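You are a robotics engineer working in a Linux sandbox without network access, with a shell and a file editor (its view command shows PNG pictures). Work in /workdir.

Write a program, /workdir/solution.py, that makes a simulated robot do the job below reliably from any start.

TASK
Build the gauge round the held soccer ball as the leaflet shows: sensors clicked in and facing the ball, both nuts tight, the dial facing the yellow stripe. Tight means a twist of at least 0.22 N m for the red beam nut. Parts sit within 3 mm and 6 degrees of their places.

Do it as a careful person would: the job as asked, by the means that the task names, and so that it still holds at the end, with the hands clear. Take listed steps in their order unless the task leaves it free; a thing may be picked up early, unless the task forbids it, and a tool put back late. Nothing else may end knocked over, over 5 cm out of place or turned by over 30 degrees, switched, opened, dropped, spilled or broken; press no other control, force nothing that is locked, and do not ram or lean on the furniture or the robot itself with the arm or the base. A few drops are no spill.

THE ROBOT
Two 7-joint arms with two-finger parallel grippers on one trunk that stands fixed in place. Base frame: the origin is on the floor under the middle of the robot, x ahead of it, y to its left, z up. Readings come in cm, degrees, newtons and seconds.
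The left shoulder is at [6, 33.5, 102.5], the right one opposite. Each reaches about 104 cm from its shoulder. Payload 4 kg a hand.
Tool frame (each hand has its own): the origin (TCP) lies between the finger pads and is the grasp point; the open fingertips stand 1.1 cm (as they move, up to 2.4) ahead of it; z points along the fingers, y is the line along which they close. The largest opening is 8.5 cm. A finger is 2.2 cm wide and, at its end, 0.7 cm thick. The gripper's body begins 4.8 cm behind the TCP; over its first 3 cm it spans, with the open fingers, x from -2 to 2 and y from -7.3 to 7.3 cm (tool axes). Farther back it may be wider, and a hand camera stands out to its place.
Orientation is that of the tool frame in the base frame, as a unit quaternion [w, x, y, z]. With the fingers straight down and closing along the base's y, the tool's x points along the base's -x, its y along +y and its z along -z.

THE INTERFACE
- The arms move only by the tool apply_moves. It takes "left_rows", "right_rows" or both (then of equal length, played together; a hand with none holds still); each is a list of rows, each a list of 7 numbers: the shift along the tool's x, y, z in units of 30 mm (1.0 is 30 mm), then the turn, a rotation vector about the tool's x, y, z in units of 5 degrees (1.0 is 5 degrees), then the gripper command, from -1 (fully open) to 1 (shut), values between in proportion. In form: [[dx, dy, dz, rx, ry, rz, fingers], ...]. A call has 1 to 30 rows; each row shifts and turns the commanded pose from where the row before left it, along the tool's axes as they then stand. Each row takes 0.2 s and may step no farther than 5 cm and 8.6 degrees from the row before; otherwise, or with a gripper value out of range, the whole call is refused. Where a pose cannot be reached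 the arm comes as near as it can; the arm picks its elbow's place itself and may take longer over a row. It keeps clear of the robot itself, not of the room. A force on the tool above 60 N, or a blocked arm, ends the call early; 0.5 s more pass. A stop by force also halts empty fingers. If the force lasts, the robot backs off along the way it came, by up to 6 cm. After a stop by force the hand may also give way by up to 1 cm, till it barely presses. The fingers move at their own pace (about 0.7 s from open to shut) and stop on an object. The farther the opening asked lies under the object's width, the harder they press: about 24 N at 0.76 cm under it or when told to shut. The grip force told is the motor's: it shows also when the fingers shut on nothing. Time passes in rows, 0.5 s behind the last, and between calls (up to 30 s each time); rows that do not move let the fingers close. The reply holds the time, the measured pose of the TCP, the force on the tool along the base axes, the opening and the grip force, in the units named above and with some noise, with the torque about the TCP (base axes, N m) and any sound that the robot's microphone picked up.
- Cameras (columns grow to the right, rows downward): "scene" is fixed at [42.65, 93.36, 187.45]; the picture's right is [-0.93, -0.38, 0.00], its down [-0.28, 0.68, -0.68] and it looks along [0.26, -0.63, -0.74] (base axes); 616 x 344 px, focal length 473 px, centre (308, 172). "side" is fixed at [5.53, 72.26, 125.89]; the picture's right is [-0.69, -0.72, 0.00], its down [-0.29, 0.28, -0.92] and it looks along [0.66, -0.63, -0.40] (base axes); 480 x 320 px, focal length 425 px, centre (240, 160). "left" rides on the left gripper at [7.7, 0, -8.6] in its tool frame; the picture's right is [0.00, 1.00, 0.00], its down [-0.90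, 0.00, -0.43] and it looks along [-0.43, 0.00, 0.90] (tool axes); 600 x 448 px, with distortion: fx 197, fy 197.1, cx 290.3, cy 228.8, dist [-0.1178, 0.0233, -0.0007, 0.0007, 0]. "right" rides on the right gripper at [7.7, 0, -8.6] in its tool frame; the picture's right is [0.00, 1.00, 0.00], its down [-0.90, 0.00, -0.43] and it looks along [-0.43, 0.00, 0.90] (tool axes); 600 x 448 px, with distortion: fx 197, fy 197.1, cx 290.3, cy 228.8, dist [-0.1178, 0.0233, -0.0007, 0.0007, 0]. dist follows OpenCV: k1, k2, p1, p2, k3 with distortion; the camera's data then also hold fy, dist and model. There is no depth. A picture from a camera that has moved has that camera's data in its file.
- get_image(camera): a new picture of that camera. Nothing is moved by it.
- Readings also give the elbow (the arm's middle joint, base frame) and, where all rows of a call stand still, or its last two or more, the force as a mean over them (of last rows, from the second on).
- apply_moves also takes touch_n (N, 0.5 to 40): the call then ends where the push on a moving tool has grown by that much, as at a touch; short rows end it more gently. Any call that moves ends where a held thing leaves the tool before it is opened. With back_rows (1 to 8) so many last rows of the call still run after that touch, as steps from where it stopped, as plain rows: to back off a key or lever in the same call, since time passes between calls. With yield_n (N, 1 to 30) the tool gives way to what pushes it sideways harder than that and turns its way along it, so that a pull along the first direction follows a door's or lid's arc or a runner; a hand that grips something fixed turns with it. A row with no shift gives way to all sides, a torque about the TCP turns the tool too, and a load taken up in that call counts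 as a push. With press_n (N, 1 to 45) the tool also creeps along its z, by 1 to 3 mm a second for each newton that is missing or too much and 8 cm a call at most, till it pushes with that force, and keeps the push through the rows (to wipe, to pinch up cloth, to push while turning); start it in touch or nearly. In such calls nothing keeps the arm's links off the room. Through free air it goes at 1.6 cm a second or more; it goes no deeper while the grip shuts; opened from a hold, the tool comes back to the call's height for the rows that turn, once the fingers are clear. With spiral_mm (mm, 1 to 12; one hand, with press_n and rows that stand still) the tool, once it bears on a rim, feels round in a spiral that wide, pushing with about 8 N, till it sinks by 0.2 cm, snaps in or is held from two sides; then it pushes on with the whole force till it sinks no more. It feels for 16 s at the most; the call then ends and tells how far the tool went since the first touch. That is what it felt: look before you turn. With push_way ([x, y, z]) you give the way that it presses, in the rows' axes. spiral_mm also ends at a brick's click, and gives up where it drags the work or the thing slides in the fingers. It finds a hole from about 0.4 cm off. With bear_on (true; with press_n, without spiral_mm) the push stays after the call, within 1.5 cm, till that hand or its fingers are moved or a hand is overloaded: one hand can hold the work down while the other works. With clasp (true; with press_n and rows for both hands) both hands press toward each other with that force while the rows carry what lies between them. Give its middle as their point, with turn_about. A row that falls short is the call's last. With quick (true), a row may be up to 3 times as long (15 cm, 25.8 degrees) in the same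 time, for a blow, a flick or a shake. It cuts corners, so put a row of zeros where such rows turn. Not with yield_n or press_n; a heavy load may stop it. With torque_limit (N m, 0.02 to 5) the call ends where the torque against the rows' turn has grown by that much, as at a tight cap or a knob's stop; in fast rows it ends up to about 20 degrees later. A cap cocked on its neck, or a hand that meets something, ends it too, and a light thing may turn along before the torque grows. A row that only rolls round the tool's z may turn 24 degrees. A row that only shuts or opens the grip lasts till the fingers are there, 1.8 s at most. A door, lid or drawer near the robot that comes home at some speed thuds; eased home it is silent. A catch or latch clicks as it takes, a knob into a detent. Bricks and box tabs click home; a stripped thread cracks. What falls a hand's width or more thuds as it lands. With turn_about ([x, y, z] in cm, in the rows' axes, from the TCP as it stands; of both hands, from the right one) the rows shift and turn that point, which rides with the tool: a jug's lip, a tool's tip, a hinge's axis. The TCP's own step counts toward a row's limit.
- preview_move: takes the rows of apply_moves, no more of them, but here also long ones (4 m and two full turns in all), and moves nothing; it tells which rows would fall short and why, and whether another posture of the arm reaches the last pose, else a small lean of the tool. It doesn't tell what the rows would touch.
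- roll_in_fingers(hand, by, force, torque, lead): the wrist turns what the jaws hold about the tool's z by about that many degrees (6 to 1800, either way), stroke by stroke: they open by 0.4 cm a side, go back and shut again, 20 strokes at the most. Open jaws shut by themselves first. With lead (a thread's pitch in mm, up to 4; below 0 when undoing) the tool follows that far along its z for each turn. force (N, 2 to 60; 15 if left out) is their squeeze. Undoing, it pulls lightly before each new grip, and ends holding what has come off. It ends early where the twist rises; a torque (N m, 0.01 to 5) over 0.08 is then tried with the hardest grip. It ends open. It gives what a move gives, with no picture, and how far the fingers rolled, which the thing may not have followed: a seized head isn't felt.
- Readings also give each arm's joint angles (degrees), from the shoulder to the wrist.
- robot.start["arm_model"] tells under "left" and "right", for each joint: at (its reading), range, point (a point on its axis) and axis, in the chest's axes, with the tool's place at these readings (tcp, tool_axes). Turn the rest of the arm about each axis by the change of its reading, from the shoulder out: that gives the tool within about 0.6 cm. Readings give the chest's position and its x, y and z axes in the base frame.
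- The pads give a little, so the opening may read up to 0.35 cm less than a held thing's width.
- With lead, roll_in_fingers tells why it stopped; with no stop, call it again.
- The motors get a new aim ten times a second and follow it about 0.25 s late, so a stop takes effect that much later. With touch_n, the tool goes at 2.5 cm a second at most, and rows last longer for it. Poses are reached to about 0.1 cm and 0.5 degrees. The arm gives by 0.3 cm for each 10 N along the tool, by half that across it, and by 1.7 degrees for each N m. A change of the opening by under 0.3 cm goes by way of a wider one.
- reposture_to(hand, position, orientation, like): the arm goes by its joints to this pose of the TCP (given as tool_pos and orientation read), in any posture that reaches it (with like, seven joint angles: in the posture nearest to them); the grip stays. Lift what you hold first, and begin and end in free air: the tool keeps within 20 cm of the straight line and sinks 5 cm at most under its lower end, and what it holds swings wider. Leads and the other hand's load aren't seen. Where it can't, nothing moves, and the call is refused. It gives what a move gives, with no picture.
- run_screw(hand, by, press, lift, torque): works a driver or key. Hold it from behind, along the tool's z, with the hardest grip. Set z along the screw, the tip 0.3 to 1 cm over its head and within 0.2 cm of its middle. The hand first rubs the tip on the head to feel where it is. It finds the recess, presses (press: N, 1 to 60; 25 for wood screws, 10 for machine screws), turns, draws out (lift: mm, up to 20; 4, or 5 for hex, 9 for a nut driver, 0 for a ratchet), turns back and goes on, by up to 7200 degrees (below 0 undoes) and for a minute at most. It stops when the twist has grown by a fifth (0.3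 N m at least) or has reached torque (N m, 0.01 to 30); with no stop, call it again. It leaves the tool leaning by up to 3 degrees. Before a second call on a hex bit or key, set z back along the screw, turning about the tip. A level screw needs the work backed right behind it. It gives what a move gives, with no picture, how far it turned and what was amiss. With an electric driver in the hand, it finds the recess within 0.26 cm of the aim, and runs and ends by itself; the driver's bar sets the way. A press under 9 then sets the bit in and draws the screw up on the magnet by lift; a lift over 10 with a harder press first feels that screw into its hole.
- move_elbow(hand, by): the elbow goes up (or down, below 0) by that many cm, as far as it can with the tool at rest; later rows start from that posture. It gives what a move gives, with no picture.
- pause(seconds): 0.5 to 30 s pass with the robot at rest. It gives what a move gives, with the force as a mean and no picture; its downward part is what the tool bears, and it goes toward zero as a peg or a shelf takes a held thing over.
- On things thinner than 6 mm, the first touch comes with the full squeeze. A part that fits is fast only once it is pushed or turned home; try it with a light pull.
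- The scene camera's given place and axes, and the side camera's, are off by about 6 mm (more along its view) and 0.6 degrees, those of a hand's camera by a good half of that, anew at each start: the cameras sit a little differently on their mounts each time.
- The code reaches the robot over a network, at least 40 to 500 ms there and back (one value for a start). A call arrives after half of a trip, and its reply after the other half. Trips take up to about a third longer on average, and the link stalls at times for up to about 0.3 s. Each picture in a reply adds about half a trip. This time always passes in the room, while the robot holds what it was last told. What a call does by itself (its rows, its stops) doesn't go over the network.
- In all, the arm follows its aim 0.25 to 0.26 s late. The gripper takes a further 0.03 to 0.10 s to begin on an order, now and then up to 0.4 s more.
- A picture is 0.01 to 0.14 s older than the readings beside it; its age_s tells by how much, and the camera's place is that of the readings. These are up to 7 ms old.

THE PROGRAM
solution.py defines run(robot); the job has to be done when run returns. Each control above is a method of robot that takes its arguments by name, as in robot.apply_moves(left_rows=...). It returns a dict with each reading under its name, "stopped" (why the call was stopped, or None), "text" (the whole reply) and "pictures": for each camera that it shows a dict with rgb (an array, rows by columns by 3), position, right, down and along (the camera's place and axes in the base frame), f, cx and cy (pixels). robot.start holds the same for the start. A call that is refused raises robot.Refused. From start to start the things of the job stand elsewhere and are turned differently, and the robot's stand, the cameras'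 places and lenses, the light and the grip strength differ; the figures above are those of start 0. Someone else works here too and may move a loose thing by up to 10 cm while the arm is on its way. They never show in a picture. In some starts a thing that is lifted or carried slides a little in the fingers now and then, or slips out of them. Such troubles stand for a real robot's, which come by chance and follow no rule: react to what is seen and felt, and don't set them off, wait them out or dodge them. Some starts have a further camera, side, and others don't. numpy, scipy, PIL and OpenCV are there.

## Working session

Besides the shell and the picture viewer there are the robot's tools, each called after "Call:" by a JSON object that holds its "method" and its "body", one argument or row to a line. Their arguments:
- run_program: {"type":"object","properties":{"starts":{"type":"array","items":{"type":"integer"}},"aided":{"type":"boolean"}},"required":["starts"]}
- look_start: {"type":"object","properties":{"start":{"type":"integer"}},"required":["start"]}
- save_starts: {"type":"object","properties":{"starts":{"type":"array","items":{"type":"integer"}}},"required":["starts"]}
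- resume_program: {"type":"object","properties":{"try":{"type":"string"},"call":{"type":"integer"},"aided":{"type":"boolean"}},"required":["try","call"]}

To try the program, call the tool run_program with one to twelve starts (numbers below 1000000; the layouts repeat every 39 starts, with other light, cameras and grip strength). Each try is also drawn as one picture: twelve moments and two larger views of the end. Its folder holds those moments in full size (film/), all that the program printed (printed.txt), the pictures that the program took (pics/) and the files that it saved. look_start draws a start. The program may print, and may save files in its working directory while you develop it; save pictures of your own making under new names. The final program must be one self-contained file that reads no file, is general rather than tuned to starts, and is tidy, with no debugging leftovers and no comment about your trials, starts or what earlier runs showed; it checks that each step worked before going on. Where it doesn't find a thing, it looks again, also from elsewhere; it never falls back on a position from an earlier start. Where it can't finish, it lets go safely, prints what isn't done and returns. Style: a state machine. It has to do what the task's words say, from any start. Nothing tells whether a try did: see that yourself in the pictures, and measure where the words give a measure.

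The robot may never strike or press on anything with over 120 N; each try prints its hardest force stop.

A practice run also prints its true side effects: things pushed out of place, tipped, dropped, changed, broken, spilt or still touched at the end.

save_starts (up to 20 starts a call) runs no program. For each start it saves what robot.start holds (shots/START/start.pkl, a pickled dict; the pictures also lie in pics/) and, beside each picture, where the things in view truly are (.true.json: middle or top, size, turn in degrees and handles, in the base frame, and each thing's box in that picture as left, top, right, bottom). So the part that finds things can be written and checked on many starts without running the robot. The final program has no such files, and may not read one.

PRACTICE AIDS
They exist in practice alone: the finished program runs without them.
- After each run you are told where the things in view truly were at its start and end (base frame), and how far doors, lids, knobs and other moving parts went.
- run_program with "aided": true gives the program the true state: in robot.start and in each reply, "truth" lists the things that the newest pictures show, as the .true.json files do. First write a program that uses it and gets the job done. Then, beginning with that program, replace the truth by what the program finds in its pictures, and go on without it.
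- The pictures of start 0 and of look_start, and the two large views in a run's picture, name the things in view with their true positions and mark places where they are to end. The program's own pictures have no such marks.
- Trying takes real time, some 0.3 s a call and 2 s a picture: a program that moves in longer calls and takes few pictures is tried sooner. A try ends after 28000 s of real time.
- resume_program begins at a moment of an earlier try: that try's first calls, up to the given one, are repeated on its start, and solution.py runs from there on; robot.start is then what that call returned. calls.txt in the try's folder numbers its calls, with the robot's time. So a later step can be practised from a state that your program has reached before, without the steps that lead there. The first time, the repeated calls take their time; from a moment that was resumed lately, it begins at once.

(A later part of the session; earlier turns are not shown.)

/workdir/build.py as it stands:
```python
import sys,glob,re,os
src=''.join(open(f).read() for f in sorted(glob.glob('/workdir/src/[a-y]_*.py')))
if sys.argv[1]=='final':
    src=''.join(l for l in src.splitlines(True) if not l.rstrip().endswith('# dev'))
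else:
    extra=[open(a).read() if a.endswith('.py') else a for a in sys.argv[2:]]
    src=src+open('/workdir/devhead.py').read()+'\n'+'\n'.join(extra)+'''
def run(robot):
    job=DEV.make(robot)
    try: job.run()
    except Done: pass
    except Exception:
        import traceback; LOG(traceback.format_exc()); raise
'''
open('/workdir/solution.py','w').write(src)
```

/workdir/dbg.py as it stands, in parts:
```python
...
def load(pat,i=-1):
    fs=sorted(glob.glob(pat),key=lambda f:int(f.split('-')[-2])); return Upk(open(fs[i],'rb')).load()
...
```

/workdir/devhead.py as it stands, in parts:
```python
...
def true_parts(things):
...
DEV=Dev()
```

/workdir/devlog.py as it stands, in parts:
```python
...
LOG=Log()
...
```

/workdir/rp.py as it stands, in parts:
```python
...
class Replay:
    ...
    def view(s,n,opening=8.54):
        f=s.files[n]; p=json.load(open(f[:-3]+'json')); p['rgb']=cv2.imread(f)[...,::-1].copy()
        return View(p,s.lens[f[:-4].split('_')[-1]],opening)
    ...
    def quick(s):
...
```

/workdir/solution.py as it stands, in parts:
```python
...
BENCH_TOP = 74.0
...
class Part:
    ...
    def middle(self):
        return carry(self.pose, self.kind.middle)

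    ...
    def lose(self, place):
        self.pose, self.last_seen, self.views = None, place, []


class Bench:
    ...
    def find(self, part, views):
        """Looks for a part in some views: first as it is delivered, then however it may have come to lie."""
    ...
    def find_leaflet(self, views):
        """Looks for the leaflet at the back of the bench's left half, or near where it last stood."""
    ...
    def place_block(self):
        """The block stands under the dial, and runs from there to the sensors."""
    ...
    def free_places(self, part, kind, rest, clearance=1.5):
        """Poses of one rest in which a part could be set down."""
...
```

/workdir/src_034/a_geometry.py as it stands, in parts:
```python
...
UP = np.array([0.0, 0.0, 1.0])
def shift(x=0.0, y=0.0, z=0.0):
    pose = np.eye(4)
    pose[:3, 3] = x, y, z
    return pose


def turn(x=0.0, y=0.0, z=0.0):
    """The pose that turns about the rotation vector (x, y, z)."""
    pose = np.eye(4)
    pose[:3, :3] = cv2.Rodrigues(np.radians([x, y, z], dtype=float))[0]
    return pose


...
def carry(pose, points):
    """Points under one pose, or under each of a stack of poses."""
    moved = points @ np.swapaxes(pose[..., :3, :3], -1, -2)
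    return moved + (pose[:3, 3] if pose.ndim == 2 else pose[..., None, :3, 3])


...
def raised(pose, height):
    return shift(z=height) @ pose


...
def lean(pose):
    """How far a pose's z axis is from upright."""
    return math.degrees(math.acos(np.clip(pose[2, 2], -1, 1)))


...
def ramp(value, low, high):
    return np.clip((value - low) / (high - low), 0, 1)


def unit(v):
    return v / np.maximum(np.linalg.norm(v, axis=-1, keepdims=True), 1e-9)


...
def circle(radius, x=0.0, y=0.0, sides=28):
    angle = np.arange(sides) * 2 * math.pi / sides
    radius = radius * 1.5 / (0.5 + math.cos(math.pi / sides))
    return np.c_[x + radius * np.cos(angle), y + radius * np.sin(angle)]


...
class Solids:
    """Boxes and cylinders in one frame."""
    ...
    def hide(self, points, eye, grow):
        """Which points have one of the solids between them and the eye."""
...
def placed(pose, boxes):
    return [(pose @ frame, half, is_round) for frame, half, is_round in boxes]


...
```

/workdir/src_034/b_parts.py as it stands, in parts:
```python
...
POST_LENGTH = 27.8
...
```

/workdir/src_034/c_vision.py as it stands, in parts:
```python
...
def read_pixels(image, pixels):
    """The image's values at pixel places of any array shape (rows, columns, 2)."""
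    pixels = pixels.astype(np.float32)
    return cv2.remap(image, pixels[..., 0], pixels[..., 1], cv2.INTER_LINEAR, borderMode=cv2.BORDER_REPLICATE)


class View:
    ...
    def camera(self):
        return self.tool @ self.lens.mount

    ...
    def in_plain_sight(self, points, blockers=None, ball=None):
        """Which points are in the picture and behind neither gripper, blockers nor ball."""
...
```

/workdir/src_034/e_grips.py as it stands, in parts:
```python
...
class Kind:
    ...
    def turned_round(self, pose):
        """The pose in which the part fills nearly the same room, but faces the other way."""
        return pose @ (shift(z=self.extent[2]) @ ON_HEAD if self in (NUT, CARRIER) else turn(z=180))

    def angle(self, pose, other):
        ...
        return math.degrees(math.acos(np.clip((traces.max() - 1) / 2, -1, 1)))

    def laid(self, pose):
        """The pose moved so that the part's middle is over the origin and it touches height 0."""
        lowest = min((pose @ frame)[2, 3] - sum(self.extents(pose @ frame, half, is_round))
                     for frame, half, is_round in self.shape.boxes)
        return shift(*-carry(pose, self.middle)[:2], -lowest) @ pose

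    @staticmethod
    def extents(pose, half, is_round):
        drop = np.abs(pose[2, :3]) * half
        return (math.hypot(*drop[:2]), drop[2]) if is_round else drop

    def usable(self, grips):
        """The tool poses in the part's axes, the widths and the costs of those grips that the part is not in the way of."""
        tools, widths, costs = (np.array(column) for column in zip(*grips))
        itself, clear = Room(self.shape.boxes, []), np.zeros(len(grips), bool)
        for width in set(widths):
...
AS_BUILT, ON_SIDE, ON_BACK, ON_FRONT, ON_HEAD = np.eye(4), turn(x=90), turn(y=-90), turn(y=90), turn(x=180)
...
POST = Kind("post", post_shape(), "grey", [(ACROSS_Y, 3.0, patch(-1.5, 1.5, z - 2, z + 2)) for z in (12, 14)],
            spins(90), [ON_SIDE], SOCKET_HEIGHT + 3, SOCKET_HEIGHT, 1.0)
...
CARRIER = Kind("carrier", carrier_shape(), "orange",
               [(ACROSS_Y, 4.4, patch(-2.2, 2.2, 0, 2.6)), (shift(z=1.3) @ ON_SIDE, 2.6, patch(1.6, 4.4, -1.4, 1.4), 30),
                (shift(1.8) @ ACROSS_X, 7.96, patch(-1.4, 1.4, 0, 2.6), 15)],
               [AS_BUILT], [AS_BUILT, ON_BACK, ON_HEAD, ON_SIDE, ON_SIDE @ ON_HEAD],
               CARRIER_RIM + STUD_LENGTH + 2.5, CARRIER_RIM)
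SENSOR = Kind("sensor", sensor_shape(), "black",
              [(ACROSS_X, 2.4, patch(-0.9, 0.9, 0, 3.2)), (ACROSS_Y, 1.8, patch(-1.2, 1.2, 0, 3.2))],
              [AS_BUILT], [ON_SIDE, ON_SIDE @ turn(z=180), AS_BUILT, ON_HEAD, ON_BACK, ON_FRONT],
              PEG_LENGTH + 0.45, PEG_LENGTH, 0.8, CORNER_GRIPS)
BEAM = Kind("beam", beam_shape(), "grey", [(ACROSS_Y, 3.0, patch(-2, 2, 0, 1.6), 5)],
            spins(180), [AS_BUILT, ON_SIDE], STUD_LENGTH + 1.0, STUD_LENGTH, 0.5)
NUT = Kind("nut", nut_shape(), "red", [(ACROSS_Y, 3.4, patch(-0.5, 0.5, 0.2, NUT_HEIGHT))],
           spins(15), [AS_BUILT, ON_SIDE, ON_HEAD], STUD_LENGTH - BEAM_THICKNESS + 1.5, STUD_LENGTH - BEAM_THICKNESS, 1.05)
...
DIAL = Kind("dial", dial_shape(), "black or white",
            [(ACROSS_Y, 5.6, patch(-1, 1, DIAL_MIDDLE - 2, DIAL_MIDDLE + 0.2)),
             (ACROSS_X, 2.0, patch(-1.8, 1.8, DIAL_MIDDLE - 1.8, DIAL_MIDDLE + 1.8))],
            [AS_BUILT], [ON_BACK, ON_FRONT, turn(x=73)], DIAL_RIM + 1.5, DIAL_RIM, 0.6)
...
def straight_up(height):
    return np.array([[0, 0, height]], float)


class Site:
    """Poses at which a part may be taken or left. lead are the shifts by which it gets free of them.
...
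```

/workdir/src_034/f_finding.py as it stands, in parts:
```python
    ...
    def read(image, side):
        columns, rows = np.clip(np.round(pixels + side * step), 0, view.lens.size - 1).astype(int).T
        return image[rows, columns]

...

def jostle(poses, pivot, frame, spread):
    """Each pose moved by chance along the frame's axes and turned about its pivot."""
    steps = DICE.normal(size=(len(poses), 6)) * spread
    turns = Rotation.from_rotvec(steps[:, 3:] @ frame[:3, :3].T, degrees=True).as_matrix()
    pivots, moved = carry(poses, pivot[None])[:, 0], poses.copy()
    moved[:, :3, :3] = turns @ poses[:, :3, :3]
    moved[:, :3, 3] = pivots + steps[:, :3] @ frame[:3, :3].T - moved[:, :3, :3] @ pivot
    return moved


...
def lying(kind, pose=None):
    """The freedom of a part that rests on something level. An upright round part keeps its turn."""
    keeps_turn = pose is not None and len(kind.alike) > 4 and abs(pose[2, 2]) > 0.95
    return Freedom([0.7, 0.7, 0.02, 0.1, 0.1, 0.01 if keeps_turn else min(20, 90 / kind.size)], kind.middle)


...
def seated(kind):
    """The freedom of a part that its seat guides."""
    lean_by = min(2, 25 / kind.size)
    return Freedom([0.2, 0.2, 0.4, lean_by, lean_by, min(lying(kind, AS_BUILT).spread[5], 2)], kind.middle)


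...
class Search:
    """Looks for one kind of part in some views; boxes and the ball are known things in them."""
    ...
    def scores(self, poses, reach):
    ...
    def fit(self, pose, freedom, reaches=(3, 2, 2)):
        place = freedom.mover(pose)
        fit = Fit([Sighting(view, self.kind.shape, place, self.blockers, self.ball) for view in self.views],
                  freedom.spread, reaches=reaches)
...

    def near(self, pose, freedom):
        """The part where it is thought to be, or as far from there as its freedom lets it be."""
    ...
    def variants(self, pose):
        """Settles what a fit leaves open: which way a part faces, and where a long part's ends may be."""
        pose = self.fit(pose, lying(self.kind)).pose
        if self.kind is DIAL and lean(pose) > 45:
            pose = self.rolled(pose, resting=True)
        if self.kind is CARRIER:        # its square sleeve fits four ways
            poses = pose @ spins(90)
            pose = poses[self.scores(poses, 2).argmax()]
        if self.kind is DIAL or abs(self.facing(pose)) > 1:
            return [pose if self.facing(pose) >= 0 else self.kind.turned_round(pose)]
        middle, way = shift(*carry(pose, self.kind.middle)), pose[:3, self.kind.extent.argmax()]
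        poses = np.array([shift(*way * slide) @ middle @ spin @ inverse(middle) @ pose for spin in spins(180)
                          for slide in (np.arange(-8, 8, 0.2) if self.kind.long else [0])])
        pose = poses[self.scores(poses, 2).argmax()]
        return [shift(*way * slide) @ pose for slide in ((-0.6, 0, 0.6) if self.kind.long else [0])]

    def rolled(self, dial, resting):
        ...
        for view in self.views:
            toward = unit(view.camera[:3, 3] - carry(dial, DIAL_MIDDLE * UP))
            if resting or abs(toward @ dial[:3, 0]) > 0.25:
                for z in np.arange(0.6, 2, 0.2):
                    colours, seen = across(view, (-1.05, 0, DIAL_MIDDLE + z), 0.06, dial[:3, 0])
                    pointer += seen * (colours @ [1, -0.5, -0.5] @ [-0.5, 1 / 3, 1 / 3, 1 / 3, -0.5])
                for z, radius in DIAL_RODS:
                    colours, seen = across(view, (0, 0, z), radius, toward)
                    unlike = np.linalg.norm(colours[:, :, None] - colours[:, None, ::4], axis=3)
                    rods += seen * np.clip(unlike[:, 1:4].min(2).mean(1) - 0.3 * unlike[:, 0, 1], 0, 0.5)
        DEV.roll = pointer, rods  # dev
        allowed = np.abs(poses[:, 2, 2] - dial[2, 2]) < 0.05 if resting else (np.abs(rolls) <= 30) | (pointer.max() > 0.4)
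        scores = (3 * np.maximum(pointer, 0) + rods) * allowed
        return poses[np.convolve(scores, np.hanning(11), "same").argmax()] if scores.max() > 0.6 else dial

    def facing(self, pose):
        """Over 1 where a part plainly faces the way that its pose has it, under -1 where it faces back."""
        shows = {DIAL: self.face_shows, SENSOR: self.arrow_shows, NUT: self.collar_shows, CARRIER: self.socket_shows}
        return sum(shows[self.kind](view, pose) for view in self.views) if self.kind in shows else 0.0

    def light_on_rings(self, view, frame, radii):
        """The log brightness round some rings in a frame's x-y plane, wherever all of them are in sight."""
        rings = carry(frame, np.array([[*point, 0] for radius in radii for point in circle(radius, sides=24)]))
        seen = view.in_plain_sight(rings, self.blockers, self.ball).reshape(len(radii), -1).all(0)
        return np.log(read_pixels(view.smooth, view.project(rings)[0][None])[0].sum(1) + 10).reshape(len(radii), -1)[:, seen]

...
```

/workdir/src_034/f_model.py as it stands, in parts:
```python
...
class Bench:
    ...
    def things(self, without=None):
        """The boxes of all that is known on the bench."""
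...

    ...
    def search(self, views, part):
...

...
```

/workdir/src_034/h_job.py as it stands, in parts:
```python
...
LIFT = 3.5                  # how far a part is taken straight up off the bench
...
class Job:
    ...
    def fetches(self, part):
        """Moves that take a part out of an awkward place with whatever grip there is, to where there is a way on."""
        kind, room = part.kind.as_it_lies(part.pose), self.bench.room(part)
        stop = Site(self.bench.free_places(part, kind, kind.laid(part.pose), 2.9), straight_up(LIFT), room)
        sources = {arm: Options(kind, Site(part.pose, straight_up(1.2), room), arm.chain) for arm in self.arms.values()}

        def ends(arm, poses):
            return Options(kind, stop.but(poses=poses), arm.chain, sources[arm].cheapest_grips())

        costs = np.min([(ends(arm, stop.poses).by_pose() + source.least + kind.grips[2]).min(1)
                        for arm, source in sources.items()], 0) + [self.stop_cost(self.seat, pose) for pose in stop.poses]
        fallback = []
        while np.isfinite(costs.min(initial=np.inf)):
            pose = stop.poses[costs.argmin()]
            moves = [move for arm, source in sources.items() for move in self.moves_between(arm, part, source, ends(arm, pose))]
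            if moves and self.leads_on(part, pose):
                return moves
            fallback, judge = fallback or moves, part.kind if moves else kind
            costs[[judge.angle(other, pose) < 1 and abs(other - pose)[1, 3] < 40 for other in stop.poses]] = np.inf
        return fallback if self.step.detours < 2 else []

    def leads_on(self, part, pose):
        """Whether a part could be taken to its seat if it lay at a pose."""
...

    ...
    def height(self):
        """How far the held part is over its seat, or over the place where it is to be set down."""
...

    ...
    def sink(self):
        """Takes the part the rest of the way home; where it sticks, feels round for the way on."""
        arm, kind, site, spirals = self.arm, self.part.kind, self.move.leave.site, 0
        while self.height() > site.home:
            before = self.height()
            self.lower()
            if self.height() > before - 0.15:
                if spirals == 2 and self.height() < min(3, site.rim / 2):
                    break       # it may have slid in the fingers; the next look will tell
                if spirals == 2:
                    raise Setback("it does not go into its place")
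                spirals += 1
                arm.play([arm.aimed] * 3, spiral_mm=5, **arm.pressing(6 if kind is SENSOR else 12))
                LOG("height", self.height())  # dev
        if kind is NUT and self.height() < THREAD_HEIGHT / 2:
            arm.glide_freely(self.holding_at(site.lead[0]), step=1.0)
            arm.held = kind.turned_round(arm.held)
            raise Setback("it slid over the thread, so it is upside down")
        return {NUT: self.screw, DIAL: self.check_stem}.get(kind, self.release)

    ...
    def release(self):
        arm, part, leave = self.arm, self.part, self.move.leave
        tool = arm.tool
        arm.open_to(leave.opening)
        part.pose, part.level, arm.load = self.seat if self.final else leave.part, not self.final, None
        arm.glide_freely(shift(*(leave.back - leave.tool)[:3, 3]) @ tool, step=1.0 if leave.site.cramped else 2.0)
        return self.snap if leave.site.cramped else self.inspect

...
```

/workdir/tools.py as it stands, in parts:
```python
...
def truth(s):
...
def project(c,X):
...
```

View /workdir/o.png

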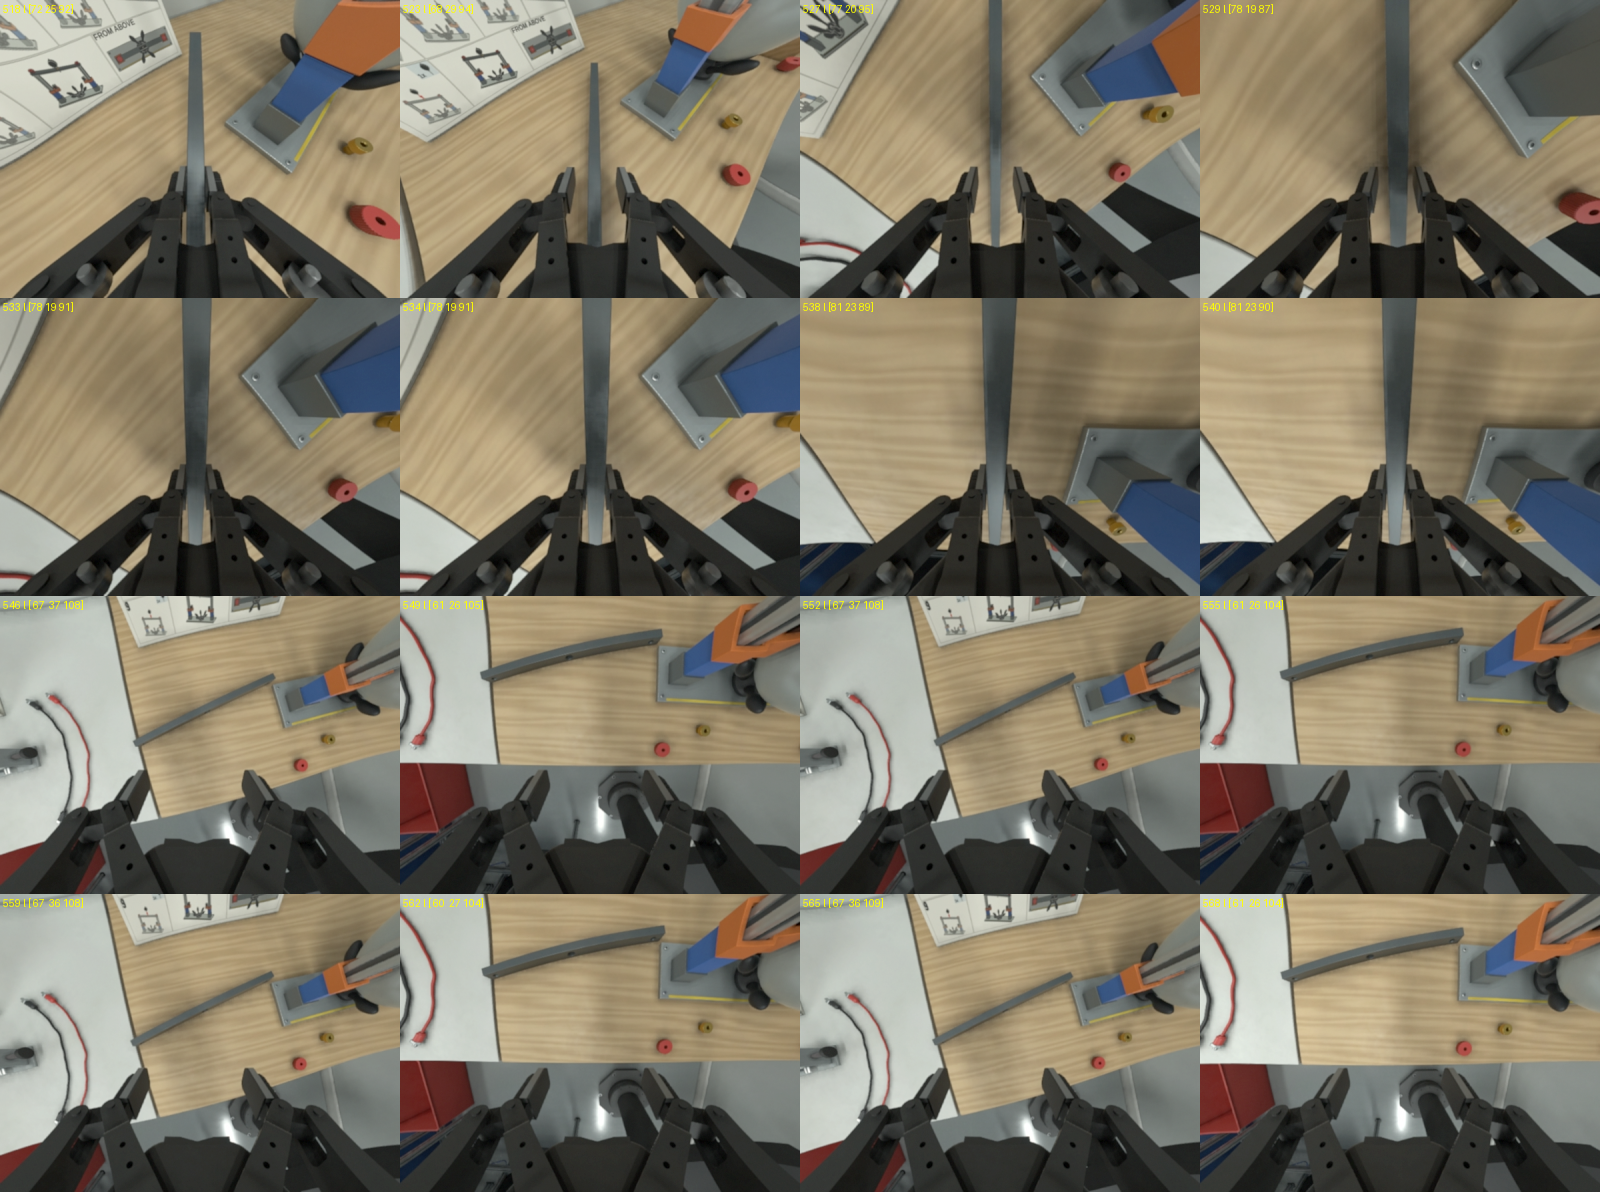

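```bash
cd /workdir && sed -n 1,150p src/c_vision.py; cat dbg.py; cat t_mc.py
```

```text
# --------------------------------------------------------------------------- pictures

GRID = 3    # masks are worked out for every third pixel


def camera_pose(picture):
    pose = np.eye(4)
    axes = np.array([picture["right"], picture["down"], picture["along"]], float).T
    pose[:3, :3] = Rotation.from_matrix(axes).as_matrix()
    pose[:3, 3] = picture["position"]
    return pose


def read_pixels(image, pixels):
    """The image's values at pixel places of any array shape (rows, columns, 2)."""
    pixels = pixels.astype(np.float32)
    return cv2.remap(image, pixels[..., 0], pixels[..., 1], cv2.INTER_LINEAR, borderMode=cv2.BORDER_REPLICATE)


class View:
    """A hand camera's picture, with the tool's pose and opening when it was taken."""

    def __init__(self, picture, lens, opening):
        self.lens, self.opening = lens, opening
        self.tool = camera_pose(picture) @ inverse(lens.given)
        self.smooth = cv2.GaussianBlur(np.asarray(picture["rgb"], np.float32), (0, 0), 0.6)
        self.gripper = Solids(gripper_boxes(opening))
        self.maps = {}

    @property
    def camera(self):
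        return self.tool @ self.lens.mount

    def project(self, points):
        """Pixels of points in the base frame, and which of them fall in the picture."""
        return self.lens.project(carry(inverse(self.camera), points))

    def in_plain_sight(self, points, blockers=None, ball=None):
        """Which points are in the picture and behind neither gripper, blockers nor ball."""
        eye = self.camera[:3, 3]
        seen = self.project(points)[1]
        seen &= ~self.gripper.hide(carry(inverse(self.tool), points), self.lens.mount[:3, 3], 0.12)
        if blockers is not None:
            seen &= ~blockers.hide(points, eye, 0.0)
        if ball is not None:
            way = eye - points
            share = np.clip(((ball - points) * way).sum(1) / (way * way).sum(1), 0, 1)
            seen &= np.linalg.norm(points + way * share[:, None] - ball, axis=1) > BALL_RADIUS + 0.2
        return seen

    def on_level(self, pixels, height):
        """Where the rays through pixels come down to a height."""
        rays = self.lens.rays(pixels) @ self.camera[:3, :3].T
        eye = self.camera[:3, 3]
        return eye + rays * ((height - eye[2]) / np.minimum(rays[:, 2], -1e-3))[:, None]

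    def open_pixels(self, boxes=(), ball=None):
        """1 where a pixel shows neither the gripper nor one of the boxes nor the ball."""
        hidden = self.lens.gripper_mask(round(self.opening, 1)).copy()
        rays, eye = self.lens.grid @ self.camera[:3, :3].T, self.camera[:3, 3]
        for solid in boxes:
            way = solid[0][:3, 3] - eye
            near = rays @ way > math.sqrt(max(way @ way - solid[1] @ solid[1], 0))
            hidden[near] |= Solids([solid]).hide(eye + 200 * rays[near], eye, 0.0)
        if ball is not None:
            hidden |= rays @ (ball - eye) > math.sqrt(max((ball - eye) @ (ball - eye) - BALL_RADIUS ** 2, 0))
        hidden = hidden.reshape(-1, len(range(1, self.lens.size[0], GRID))).astype(np.uint8)
        hidden = cv2.dilate(cv2.resize(hidden, None, fx=GRID, fy=GRID, interpolation=cv2.INTER_NEAREST), np.ones((3, 3)))
        shown = np.zeros(self.smooth.shape[:2], np.float32)
        height, width = np.minimum(shown.shape, hidden.shape) - 3
        shown[3:height, 3:width] = 1 - hidden[3:height, 3:width]
        return shown

    def tints(self):
        """Per pixel: log brightness, redness and yellowness."""
        logs = np.log(cv2.GaussianBlur(self.smooth, (0, 0), 0.67) + 6)
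        return np.dstack([logs.mean(2), logs[..., 0] - logs[..., 1], logs[..., 1] - logs[..., 2]])

    def likeness(self, colour):
        """Per pixel, from 0 to 1, how well it matches a colour, judged against the bench's wood."""
        if colour not in self.maps:
            light, red, yellow = np.moveaxis(self.tints() - self.lens.wood, 2, 0)
            self.maps[colour] = COLOURS[colour](light, red, yellow).astype(np.float32)
        return self.maps[colour]


COLOURS = {
    "blue": lambda light, red, yellow: ramp(-red - yellow, 0.75, 1.15),
    "orange": lambda light, red, yellow: ramp(red, 0.15, 0.33) * ramp(yellow - 0.3 * red, -0.2, -0.02),
    "red": lambda light, red, yellow: ramp(red, 0.12, 0.3) * ramp(0.3 * red - yellow, 0.15, 0.35),
    "yellow": lambda light, red, yellow: ramp(yellow - red, 0.12, 0.32) * ramp(-red, -0.3, -0.15),
    "grey": lambda light, red, yellow: ramp(-red - yellow, 0.2, 0.45) * ramp(red + yellow, -1.2, -0.9),
    "black": lambda light, red, yellow: ramp(-light, 0.5, 1.0),
    "pale": lambda light, red, yellow: ramp(light, -0.7, -0.3) * ramp(-red - yellow, 0.05, 0.25),
    "black or white": lambda light, red, yellow: ramp(-light, 0.5, 1.0) + ramp(light, 0.25, 0.4) * ramp(-red - yellow, 0.2, 0.4),
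}


class Lens:
    """A hand camera: its optics, its place on the gripper and the colour that it gives wood."""

    def __init__(self, picture, tool):
        self.given = inverse(tool) @ camera_pose(picture)
        self.mount = self.given
        self.focal = np.array([picture["f"], picture.get("fy", picture["f"])], float)
        self.centre = np.array([picture["cx"], picture["cy"]], float)
        self.distortion = np.array(picture.get("dist", np.zeros(5)), float)
        self.size = np.array(np.shape(picture["rgb"])[1::-1])
        self.wood = None
        columns, rows = np.meshgrid(*(np.arange(1, size, GRID) for size in self.size))
        self.grid = self.rays(np.c_[columns.ravel(), rows.ravel()])

    @functools.lru_cache(32)
    def gripper_mask(self, opening):
        """Which rays of the grid meet the camera's own gripper."""
        eye = self.mount[:3, 3]
        return Solids(gripper_boxes(opening)).hide(eye + 200 * self.grid @ self.mount[:3, :3].T, eye, 0.15)

    def rays(self, pixels):
        matrix = np.array([[self.focal[0], 0, self.centre[0]], [0, self.focal[1], self.centre[1]], [0, 0, 1]])
        flat = cv2.undistortPointsIter(pixels[:, None].astype(float), matrix, self.distortion, None, None,
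                                       (cv2.TERM_CRITERIA_COUNT, 25, 0))[:, 0]
        return unit(np.c_[flat, np.ones(len(flat))])

    def project(self, points):
        k1, k2, p1, p2, k3 = self.distortion
        depth = np.maximum(points[..., 2], 0.1)
        x, y = points[..., 0] / depth, points[..., 1] / depth
        r2 = np.minimum(x * x + y * y, 9)
        gain = 1 + r2 * (k1 + r2 * (k2 + r2 * k3))
        pixels = np.stack([x * gain + 2 * p1 * x * y + p2 * (r2 + 2 * x * x),
                           y * gain + 2 * p2 * x * y + p1 * (r2 + 2 * y * y)], -1) * self.focal + self.centre
        u, v = pixels[..., 0], pixels[..., 1]
        return pixels, (depth > 1) & (u > 5) & (v > 5) & (u < self.size[0] - 6) & (v < self.size[1] - 6)


# --------------------------------------------------------------------------- fitting edges

def visible_edges(shape, eye):
    """Which edge samples show from the eye, given in the shape's own axes."""
    toward = unit(eye - shape.points)
    a, b = (shape.normals_a * toward).sum(1), (shape.normals_b * toward).sum(1)
    silhouette = a * b < 0
    crease = (shape.kinds != Shape.ROUND) & (np.minimum(a, b) > 0.2)
    shown = np.flatnonzero(silhouette | crease)
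    own = Solids(shape.boxes)
    touching = (own.distances(shape.points[shown]) < 0.03).sum(0)
    return shown[~own.hide(shape.points[shown], eye, -0.04) & ((touching < 2) | silhouette[shown])]
import sys,glob; sys.path.insert(0,'/workdir')
import solution as S
from solution import *
class R:
    class Refused(Exception): pass
DEV.robot=R()
def load(pat,i=-1):
    fs=sorted(glob.glob(pat),key=lambda f:int(f.split('-')[-2])); return Upk(open(fs[i],'rb')).load()
R.start=pickle.load(open('/workdir/shots/0/start.pkl','rb'))
"""t_mc.py KIND seed n [mode]: random rest/place; plans till the seat. mode 'far' = anywhere"""
import sys,pickle,os,time,numpy as np,resource
os.makedirs('/tmp/mv_start0',exist_ok=True); os.chdir('/tmp/mv_start0'); sys.path.insert(0,'/workdir'); sys.path.insert(0,'/tmp/mvsol')
import solution as S, tools
from solution import *
S.LOG.f=open('/dev/null','w')
K=getattr(S,sys.argv[1]); rng=np.random.default_rng(int(sys.argv[2]))
class R:
    class Refused(Exception): pass
def make(L):
    r=R(); r.start=pickle.load(open(f'/workdir/shots/{L}/start.pkl','rb')); job=Job(r); DEV.start=L
    job.bench.base=shift(71.83,-9.81,75.2); DEV.fill(job); job.bench.leaflet=shift(float(os.environ.get("LX",98)),25,74); return job
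fixed=eval(sys.argv[4]) if len(sys.argv)>4 else None
for it in range(int(sys.argv[3])):
    L=rng.integers(39); job=make(L); b=job.bench
    steps=[s for s in job.steps if s.kind is K]; step=steps[-1]
    same=[p for p in b.parts if p.kind is K]; part=same[rng.integers(len(same))]
    for s in job.steps:
        if s is step: break
        p=next(p for p in b.parts if p.kind is s.kind and not p.built and p is not part); p.pose=b.base@s.seat; p.built=s.done=True
    for _ in range(300):
        ri=rng.integers(len(K.rests)); x,y,yaw=rng.uniform(53,102),rng.uniform(-62,40),rng.uniform(0,360)
        if fixed: x,y,yaw,ri=fixed[it]
        T=shift(x,y,74)@turn(z=yaw)@K.rests[ri]
        if on_bench(carry(T,K.balls[:,:3]),0.5).all() and Room(b.things(part),[*b.ball,11]).tool_gaps(T[None],K.balls)[0]>(-0.5 if fixed else 0.3): break
    else: continue
    part.pose=T; job.step=step; t=time.process_time(); res=[]
    try:
        for n in range(8):
            job.plan(); m=job.move; res.append('%s%s %.1f [%s > %s]'%(job.arm.hand[0],'F' if m.loose else '',m.cost,desc(m.take.tool).split(']')[1],desc(m.leave.tool).split(']')[1]))
            if job.final: break
            part.pose=m.leave.part; res[-1]+=' -> %s lean %.0f'%(part.middle[:2].round(),lean(part.pose))
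        else: res.append('LOOP')
    except Setback as e: res.append('NOWAY')
    print(K.name,L,'(%.0f,%.0f,%.0f,%d)'%(x,y,yaw,ri),' | '.join(res),'%.0fs %dMB'%(time.process_time()-t,resource.getrusage(0).ru_maxrss//1000),flush=True)
```

```bash
cd /workdir && python3 build.py dev && cat > t_stud.py <<'EOF'
from rp import *
import tools,sys
S.LOG.f=open('/dev/null','w')
def ends(search,view,post):
    body=Solids(placed(post,POST.shape.boxes[:1])); out=[]
    for pose in (post,post@shift(z=POST_LENGTH)@ON_HEAD):
        axis=carry(pose,np.outer(POST_LENGTH+np.arange(0.9,2.4,0.2),UP)); toward=view.camera[:3,3]-axis[3]
        aside=unit(np.cross(pose[:3,2],toward)); best=0; n=0
        for slide in (-0.15,0,0.15):
            points=axis[:,None]+(np.array([-0.8,-0.2,0,0.2,0.8])+slide)[:,None]*aside
            flat=points.reshape(-1,3)
            seen=(view.in_plain_sight(flat,search.blockers,search.ball)&~body.hide(flat,view.camera[:3,3],0.0)).reshape(len(axis),-1).all(1)
            colours=np.log(read_pixels(view.smooth,view.project(points)[0])+20)
            unlike=np.linalg.norm(colours[:,:,None]-colours[:,None,::4],axis=3)
            c=unlike[:,1:4].min(2).mean(1)-0.3*unlike[:,0,1]
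            if seen.sum()>=4: best=max(best,np.median(c[seen])); n=seen.sum()
        out.append((n,best,np.linalg.norm(toward),unit(toward)@pose[:3,2]))
    return out
rows=[]
for run in sys.argv[2:]:
    r=Replay(run); vs=r.quick(); n=int(run.split('start')[1]); DEV.start=n
    T=true_parts(tools.truth(n%39))
    for K,p in T: next(q for q in r.bench.parts if q.kind is K and q.pose is None).pose=p
    for part in r.bench.parts:
        if part.kind is not POST: continue
        se=r.bench.search(vs,part); m=se.fit(part.pose,lying(POST),(4,3,2,2))
        for v,k in zip(vs,r.ns):
            for e,o in enumerate(ends(se,v,m.pose)):
                if o[0]: rows.append((run,k,'lying',e,*o))
    # standing
    for q in r.bench.parts: q.pose=None
    for k in r.ns[22:40]:
        v=r.view(k,5)
        for y in (-17.5,17.5):
            pose=r.bench.base@shift(0,y,0); se=Search([v],POST,r.bench.things(),r.bench.ball); m=se.fit(pose,seated(POST))
            if m.sure and m.support>0.7:
                o=ends(se,v,m.pose)[0]
                if o[0]: rows.append((run,k,'standing',0,*o))
                o=ends(se,v,raised(m.pose,2.8))[0]
                if o[0]: rows.append((run,k,'standing',1,*o))
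pickle.dump(rows,open(sys.argv[1],'wb'))
EOF
export OPENBLAS_NUM_THREADS=1; mkdir -p /tmp/w_start0; cd /tmp/w_start0
(PYTHONPATH=/workdir timeout 400 python3 /workdir/t_stud.py a.pkl $(for s in 120 121 122 123 124 125 126 127 128 129; do echo 034_start$s; done) &
PYTHONPATH=/workdir timeout 400 python3 /workdir/t_stud.py b.pkl $(for s in 110 111 112 113 114 115 116 117 118 119; do echo 031_start$s; done) & wait)
python3 - <<'EOF'
import pickle,numpy as np
R=pickle.load(open('a.pkl','rb'))+pickle.load(open('b.pkl','rb'))
for mode in('lying','standing'):
  for d0,d1 in((0,25),(25,35),(35,45),(45,60),(60,200)):
    for e in (0,1):
        v=np.array([r[5] for r in R if r[2]==mode and r[3]==e and d0<=r[6]<d1])
        if len(v): print(mode,d0,d1,'stud' if e==0 else 'none',len(v),np.percentile(v,[0,2,10,50,90,98,100]).round(2))
print([ (r[0][-3:],r[1],r[3],round(r[5],2),round(r[6]),round(r[7],1)) for r in R if r[2]=='lying' and r[6]<50 and ((r[3]==0 and r[5]<0.08) or (r[3]==1 and r[5]>0.08))][:40])
EOF
```

```text
Traceback (most recent call last):
Traceback (most recent call last):
  File "/workdir/t_stud.py", line 1, in <module>
    from rp import *
  File "/workdir/rp.py", line 1, in <module>
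    from dbg import *
  File "/workdir/dbg.py", line 2, in <module>
    import solution as S
  File "/workdir/solution.py", line 11, in <module>
    import cv2
ModuleNotFoundError: No module named 'cv2'
  File "/workdir/t_stud.py", line 1, in <module>
    from rp import *
  File "/workdir/rp.py", line 1, in <module>
    from dbg import *
  File "/workdir/dbg.py", line 2, in <module>
    import solution as S
  File "/workdir/solution.py", line 11, in <module>
    import cv2
ModuleNotFoundError: No module named 'cv2'
Traceback (most recent call last):
  File "<stdin>", line 2, in <module>
FileNotFoundError: [Errno 2] No such file or directory: 'a.pkl'
```

```bash
export OPENBLAS_NUM_THREADS=1; cd /tmp/w_start0
(timeout 400 python3 /workdir/t_stud.py a.pkl $(for s in 120 121 122 123 124 125 126 127 128 129; do echo 034_start$s; done) &
timeout 400 python3 /workdir/t_stud.py b.pkl $(for s in 110 111 112 113 114 115 116 117 118 119; do echo 031_start$s; done) & wait)
cat > rep.py <<'EOF'
import pickle,numpy as np
R=pickle.load(open('a.pkl','rb'))+pickle.load(open('b.pkl','rb'))
for mode in('lying','standing'):
  for d0,d1 in((0,25),(25,35),(35,45),(45,60),(60,200)):
    for e in (0,1):
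        v=np.array([r[5] for r in R if r[2]==mode and r[3]==e and d0<=r[6]<d1])
        if len(v): print(mode,d0,d1,'stud' if e==0 else 'none',len(v),np.percentile(v,[0,2,10,50,90,98,100]).round(2))
print([ (r[0][-3:],r[1],r[3],round(float(r[5]),2),round(r[6]),round(float(r[7]),1)) for r in R if r[2]=='lying' and r[6]<50 and ((r[3]==0 and r[5]<0.08) or (r[3]==1 and r[5]>0.08))][:40])
EOF
python3 rep.py
```

```text
lying 25 35 stud 75 [0.09 0.13 0.17 0.24 0.43 0.54 0.64]
lying 25 35 none 58 [0.   0.   0.   0.01 0.02 0.03 0.04]
lying 35 45 stud 25 [0.16 0.17 0.21 0.32 0.51 0.63 0.73]
lying 35 45 none 45 [0.   0.   0.   0.01 0.02 0.02 0.04]
lying 45 60 stud 49 [0.17 0.18 0.21 0.27 0.4  0.49 0.62]
lying 45 60 none 40 [0.   0.   0.   0.01 0.02 0.03 0.04]
lying 60 200 stud 18 [0.22 0.24 0.28 0.42 0.52 0.59 0.62]
lying 60 200 none 45 [0.   0.   0.   0.01 0.03 0.04 0.05]
standing 0 25 stud 21 [0.   0.01 0.02 0.39 1.32 2.04 2.18]
standing 0 25 none 19 [0.   0.   0.   0.03 0.57 0.66 0.7 ]
standing 35 45 stud 26 [0.1  0.11 0.28 0.57 0.9  1.06 1.17]
standing 35 45 none 20 [0.   0.   0.   0.   0.01 0.01 0.01]
standing 45 60 stud 4 [0.34 0.35 0.41 0.58 0.62 0.62 0.62]
[]
```

```bash
cd /workdir && cat ed.py && cat > e1.py <<'EOF'
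def rep(p,a,b):
    p='src/'+p; s=open(p).read(); assert s.count(a)==1,(p,a,s.count(a)); open(p,'w').write(s.replace(a,b))
rep('e_grips.py','''        return pose @ (shift(z=self.extent[2]) @ ON_HEAD if self in (NUT, CARRIER) else turn(z=180))
''','''        length = POST_LENGTH if self is POST else self.extent[2]
        return pose @ (shift(z=length) @ ON_HEAD if self in (POST, NUT, CARRIER) else turn(z=180))
''')
rep('e_grips.py','''    @staticmethod
    def extents(''','''    def settled(self, pose):
        """The pose tipped onto the nearest of the part's rests, on the bench."""
        ups = np.concatenate([rest @ self.alike for rest in self.rests])[:, 2, :3] @ pose[:3, :3].T
        up = ups[ups[:, 2].argmax()]
        tip = turn(*unit(np.cross(up, UP)) * math.degrees(math.acos(min(up[2], 1))))
        return shift(*carry(pose, self.middle)[:2], BENCH_TOP) @ self.laid(tip @ pose)

    @staticmethod
    def extents(''')
rep('f_finding.py','''def jostle(''','''def stands_out(colours):
    """How plainly a rod shows on each of some lines across it: log colours at three points on it and one to each side."""
    unlike = np.linalg.norm(colours[:, :, None] - colours[:, None, ::4], axis=3)
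    return unlike[:, 1:4].min(2).mean(1) - 0.3 * unlike[:, 0, 1]


def jostle(''')
rep('f_finding.py','''                    unlike = np.linalg.norm(colours[:, :, None] - colours[:, None, ::4], axis=3)
                    rods += seen * np.clip(unlike[:, 1:4].min(2).mean(1) - 0.3 * unlike[:, 0, 1], 0, 0.5)
''','''                    rods += seen * np.clip(stands_out(colours), 0, 0.5)
''')
rep('f_finding.py','''        if self.kind is DIAL or abs(self.facing(pose)) > 1:
            return [pose if self.facing(pose) >= 0 else self.kind.turned_round(pose)]
''','''        if self.kind is DIAL or (abs(self.facing(pose)) > 1 and not self.kind.long):
            return [pose if self.facing(pose) >= 0 else self.kind.turned_round(pose)]
''')
rep('f_finding.py','''        pose = poses[self.scores(poses, 2).argmax()]
        return [shift(*way * slide)''','''        pose = poses[self.scores(poses, 2).argmax()]
        if self.facing(pose) < -1:
            pose = self.kind.turned_round(pose)
        return [shift(*way * slide)''')
rep('f_finding.py','''        shows = {DIAL: self.face_shows, SENSOR: self.arrow_shows, NUT: self.collar_shows, CARRIER: self.socket_shows}
''','''        shows = {POST: self.stud_shows, CARRIER: self.socket_shows, SENSOR: self.arrow_shows, NUT: self.collar_shows,
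                 DIAL: self.face_shows}
''')
rep('f_finding.py','''    def light_on_rings(''','''    def stud_shows(self, view, post):
        """Compares the ends of the post that are in view with its top, from which the stud stands out, or its foot."""
        eye, body, evidence = view.camera[:3, 3], Solids(placed(post, POST.shape.boxes[:1])), 0.0
        for sign, pose in ((1, post), (-1, POST.turned_round(post))):
            axis = carry(pose, np.outer(POST_LENGTH + np.arange(0.9, 2.4, 0.2), UP))
            aside = unit(np.cross(pose[:3, 2], eye - axis[0]))
            lines = axis[:, None] + np.outer([-0.8, -0.2, 0, 0.2, 0.8], aside)
            points = lines.reshape(-1, 3)
            seen = view.in_plain_sight(points, self.blockers, self.ball) & ~body.hide(points, eye, 0.0)
            lines = lines[seen.reshape(len(lines), -1).all(1)]
            if len(lines) >= 4:
                colours = (read_pixels(view.smooth, view.project(lines + slide * aside)[0]) for slide in (-0.15, 0, 0.15))
                contrast = max(np.median(stands_out(np.log(colour + 20))) for colour in colours)
                evidence += sign * (2 * ramp(contrast, 0.05, 0.15) - 0.3)
        return evidence

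    def light_on_rings(''')
rep('h_job.py','self.height() < min(3, site.rim / 2):','self.height() < min(3, 0.4 * site.rim):')
rep('h_job.py','''        stop = Site(self.bench.free_places(part, kind, kind.laid(part.pose), 2.9), straight_up(LIFT), room)
''','''        rest = part.kind.settled(part.pose)
        if part.kind is BEAM and lean(rest) > 45:       # on its edge; let go half tipped, it falls flat
            rest = turn(x=42)
        stop = Site(self.bench.free_places(part, kind, kind.laid(rest), 2.9), straight_up(LIFT), room)
''')
rep('h_job.py','''            if moves and self.leads_on(part, pose):''','''            if moves and self.leads_on(part, part.kind.settled(pose)):''')
rep('h_job.py','''        part.pose, part.level, arm.load = self.seat if self.final else leave.part, not self.final, None
''','''        part.pose = self.seat if self.final else leave.part if leave.site.rim else part.kind.settled(leave.part)
        part.level, arm.load = not self.final, None
''')
EOF
python3 e1.py && grep -n "def unit" -A3 src/a_geometry.py; grep -n "def lean" -A3 src/a_geometry.py; grep -n "^BENCH\|^NEXT_TABLE\|^FURNITURE\|^ROOMY" -A1 src/*.py
python3 build.py dev && mkdir -p /tmp/mvsol && cp solution.py /tmp/mvsol/ && export OPENBLAS_NUM_THREADS=1 && (timeout 200 python3 t_mc.py BEAM 1 14 > o0.txt 2>&1 &) ; cat > t_122.py <<'EOF'
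from rp import *
import tools
S.LOG.f=sys.stdout
r=Replay('034_start122'); vs=r.quick(); b=r.bench; DEV.start=122
for K,p in true_parts(tools.truth(122%39)): next(q for q in b.parts if q.kind is K and q.pose is None).pose=p
b.find_leaflet(vs); b.place_block()
P=[p for p in b.parts if p.kind is POST]; print('true',P[1].pose[:3,2].round(2))
P[0].pose=b.base@shift(0,-17.5); P[1].lose(P[1].middle)
V=[r.view(n) for n in (135,138)]
for i in range(3):
    P[1].pose=None; b.find(P[1],V); print(P[1].pose[:3,2].round(2),P[1].middle.round(1),b.search(V,P[1]).facing(P[1].pose))
v=r.view(143,4.8); s=b.search([v],P[1]); print(s.facing(P[1].pose), s.near(POST.turned_round(P[1].pose),lying(POST)).pose[:3,2].round(2))
print(r.ns[-40:])
EOF
cd /tmp/w_start0; timeout 200 python3 /workdir/t_122.py; cat /workdir/o0.txt
```

```text
def sub(f,old,new,count=1):
    f='/workdir/'+f; s=open(f).read(); assert old in s,(f,old); open(f,'w').write(s.replace(old,new,count))
def cut(f,a,b,new):
    f='/workdir/'+f; s=open(f).read(); i=s.index(a); j=len(s) if b is None else s.index(b,i); open(f,'w').write(s[:i]+new+s[j:])
98:def unit(v):
99-    return v / np.maximum(np.linalg.norm(v, axis=-1, keepdims=True), 1e-9)
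100-
101-
80:def lean(pose):
81-    """How far a pose's z axis is from upright."""
82-    return math.degrees(math.acos(np.clip(pose[2, 2], -1, 1)))
83-
src/d_motion.py:5:BENCH_TOP = 74.0
src/d_motion.py:6:BENCH_FRONT, BENCH_BACK, BENCH_RIGHT, BENCH_LEFT = 51.0, 96.0, -70.0, 50.0
src/d_motion.py:7:BENCH = box(BENCH_FRONT, 130, BENCH_RIGHT, 150, 0, BENCH_TOP)
src/d_motion.py-8-WALL = box(-50, 130, BENCH_RIGHT - 30, BENCH_RIGHT, 0, 250)
src/d_motion.py:9:NEXT_TABLE = box(BENCH_FRONT, 130, BENCH_LEFT + 3, 150, BENCH_TOP, BENCH_TOP + 6)      # with the things on it
src/d_motion.py-10-TRUNK = box(-20, 16, -45, 45, 0, 92)
src/d_motion.py:11:FURNITURE = [BENCH, WALL, NEXT_TABLE, TRUNK]
src/d_motion.py:12:ROOMY = 3.0     # gaps are told up to this size
src/d_motion.py-13-
leaflet [97.7  24.13 74.02][ 0.   0.  -1.8] 0.98 363 0.72
true [1. 0. 0.]
  found post [72.  25.3 75.4] lean 90 yaw -90 sup 0.69 n 295 sc 0.71 
  found post [74.4 25.1 75.3] lean 91 yaw -90 sup 0.73 n 296 sc 0.67 
  found post [72.  25.3 75.4] lean 90 yaw -90 sup 0.69 n 295 sc 0.71 
[-1. -0.  0.] [73.4 25.3 75.4] 2.0
  found post [72.1 25.3 75.4] lean 90 yaw -90 sup 0.68 n 289 sc 0.71 
  found post [74.4 25.2 75.3] lean 91 yaw -90 sup 0.73 n 299 sc 0.68 
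  found post [72.1 25.3 75.4] lean 90 yaw -90 sup 0.68 n 289 sc 0.71 
[-1. -0.  0.] [73.4 25.3 75.4] 2.0
  found post [71.2 25.3 75.4] lean 90 yaw -90 sup 0.68 n 283 sc 0.70 
  found post [73.5 25.2 75.2] lean 91 yaw -90 sup 0.77 n 322 sc 0.71 
  found post [71.2 25.3 75.4] lean 90 yaw -90 sup 0.68 n 283 sc 0.70 
[-1. -0.  0.] [72.5 25.3 75.4] -2.0
-0.3 [ 1.   -0.01 -0.01]
[484, 525, 528, 571, 577, 580, 583, 586, 590, 593, 596, 599, 602, 605, 608, 611, 615, 618, 621, 624, 630, 633, 636, 639, 643, 646, 649, 652, 656, 659, 665, 668, 672, 675, 678, 681, 684, 687, 690, 693]
beam 18 (74,22,147,0) l 5.8 [ yaw-33 pitch55 camup >  yaw-90 pitch55 camup] 4s 157MB
beam 12 (80,-34,58,0) r 6.1 [ yaw58 pitch55 camup >  yaw90 pitch55 camup] 4s 160MB
```

```bash
cd /workdir; cat o0.txt; grep -c "stud_shows\|settled" src/*.py; cat >> t_122.py <<'EOF'
ims=[]
P[1].pose=None; b.find(P[1],V)
for v in V+[v]:
    im=cv2.resize(v.smooth.clip(0,255).astype(np.uint8),None,fx=3,fy=3,interpolation=cv2.INTER_CUBIC)
    px,ins=v.project(carry(P[1].pose,POST.shape.points))
    for (x,y) in px: cv2.circle(im,(int(x*3+1),int(y*3+1)),1,(0,255,0),-1)
    c=int(np.median(px[:,0])*3); ims.append(im[:1100,c-200:c+200])
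cv2.imwrite('/workdir/o.png',np.hstack(ims)[...,::-1])
EOF
cd /tmp/w_start0; export OPENBLAS_NUM_THREADS=1; timeout 200 python3 /workdir/t_122.py | tail -3
```

```text
beam 18 (74,22,147,0) l 5.8 [ yaw-33 pitch55 camup >  yaw-90 pitch55 camup] 4s 157MB
beam 12 (80,-34,58,0) r 6.1 [ yaw58 pitch55 camup >  yaw90 pitch55 camup] 4s 160MB
beam 12 (78,-50,224,1) NOWAY 3s 177MB
beam 17 (95,-2,94,1) NOWAY 2s 177MB
beam 13 (93,8,283,0) lF 6.7 [ yaw-45 pitch60 camup >  yaw-15 pitch60 camup] -> [74. 23.] lean 0 | l 5.7 [ yaw-47 pitch55 camup >  yaw-90 pitch55 camup] 10s 177MB
beam 5 (88,23,101,0) lF 6.5 [ yaw-60 pitch60 camup >  yaw-0 pitch60 camup] -> [74. 23.] lean 0 | l 5.9 [ yaw-19 pitch55 camup >  yaw-90 pitch55 camup] 15s 177MB
beam 18 (77,29,152,1) NOWAY 4s 181MB
beam 5 (91,-40,299,0) rF 9.2 [ yaw-15 pitch30 camup >  yaw45 pitch30 camup] -> [74. 23.] lean 0 | r 5.7 [ yaw-1 pitch55 camup >  yaw90 pitch55 camup] 11s 181MB
beam 9 (84,21,123,1) NOWAY 2s 181MB
beam 37 (87,-49,135,0) r 13.0 [ yaw-45 pitch30 camup >  yaw30 pitch30 camup] -> [ 74. -47.] lean 0 | r 6.2 [ yaw30 pitch50 camup >  yaw90 pitch50 camup] 9s 181MB
beam 2 (82,32,248,1) rF 9.5 [ yaw15 pitch50 camup >  yaw8 pitch28 camup] -> [74. 23.] lean 42 | l 8.6 [ yaw-25 pitch65 camup >  yaw-90 pitch55 camup] 10s 181MB
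beam 29 (101,-33,269,0) NOWAY 2s 181MB
beam 34 (83,26,264,0) lF 7.1 [ yaw-60 pitch50 camup >  yaw-0 pitch50 camup] -> [74. 23.] lean 0 | l 5.8 [ yaw-36 pitch55 camup >  yaw-90 pitch55 camup] 13s 181MB
beam 3 (88,-34,48,1) NOWAY 4s 181MB
src/a_geometry.py:0
src/b_parts.py:0
src/c_vision.py:0
src/d_motion.py:0
src/e_grips.py:1
src/f_finding.py:2
src/f_model.py:0
src/g_arm.py:0
src/h_job.py:3
  found post [71.5 25.3 75.5] lean 90 yaw -90 sup 0.66 n 281 sc 0.72 
  found post [74.4 25.2 75.3] lean 90 yaw -90 sup 0.72 n 297 sc 0.68 
  found post [71.5 25.3 75.5] lean 90 yaw -90 sup 0.66 n 281 sc 0.72 
```

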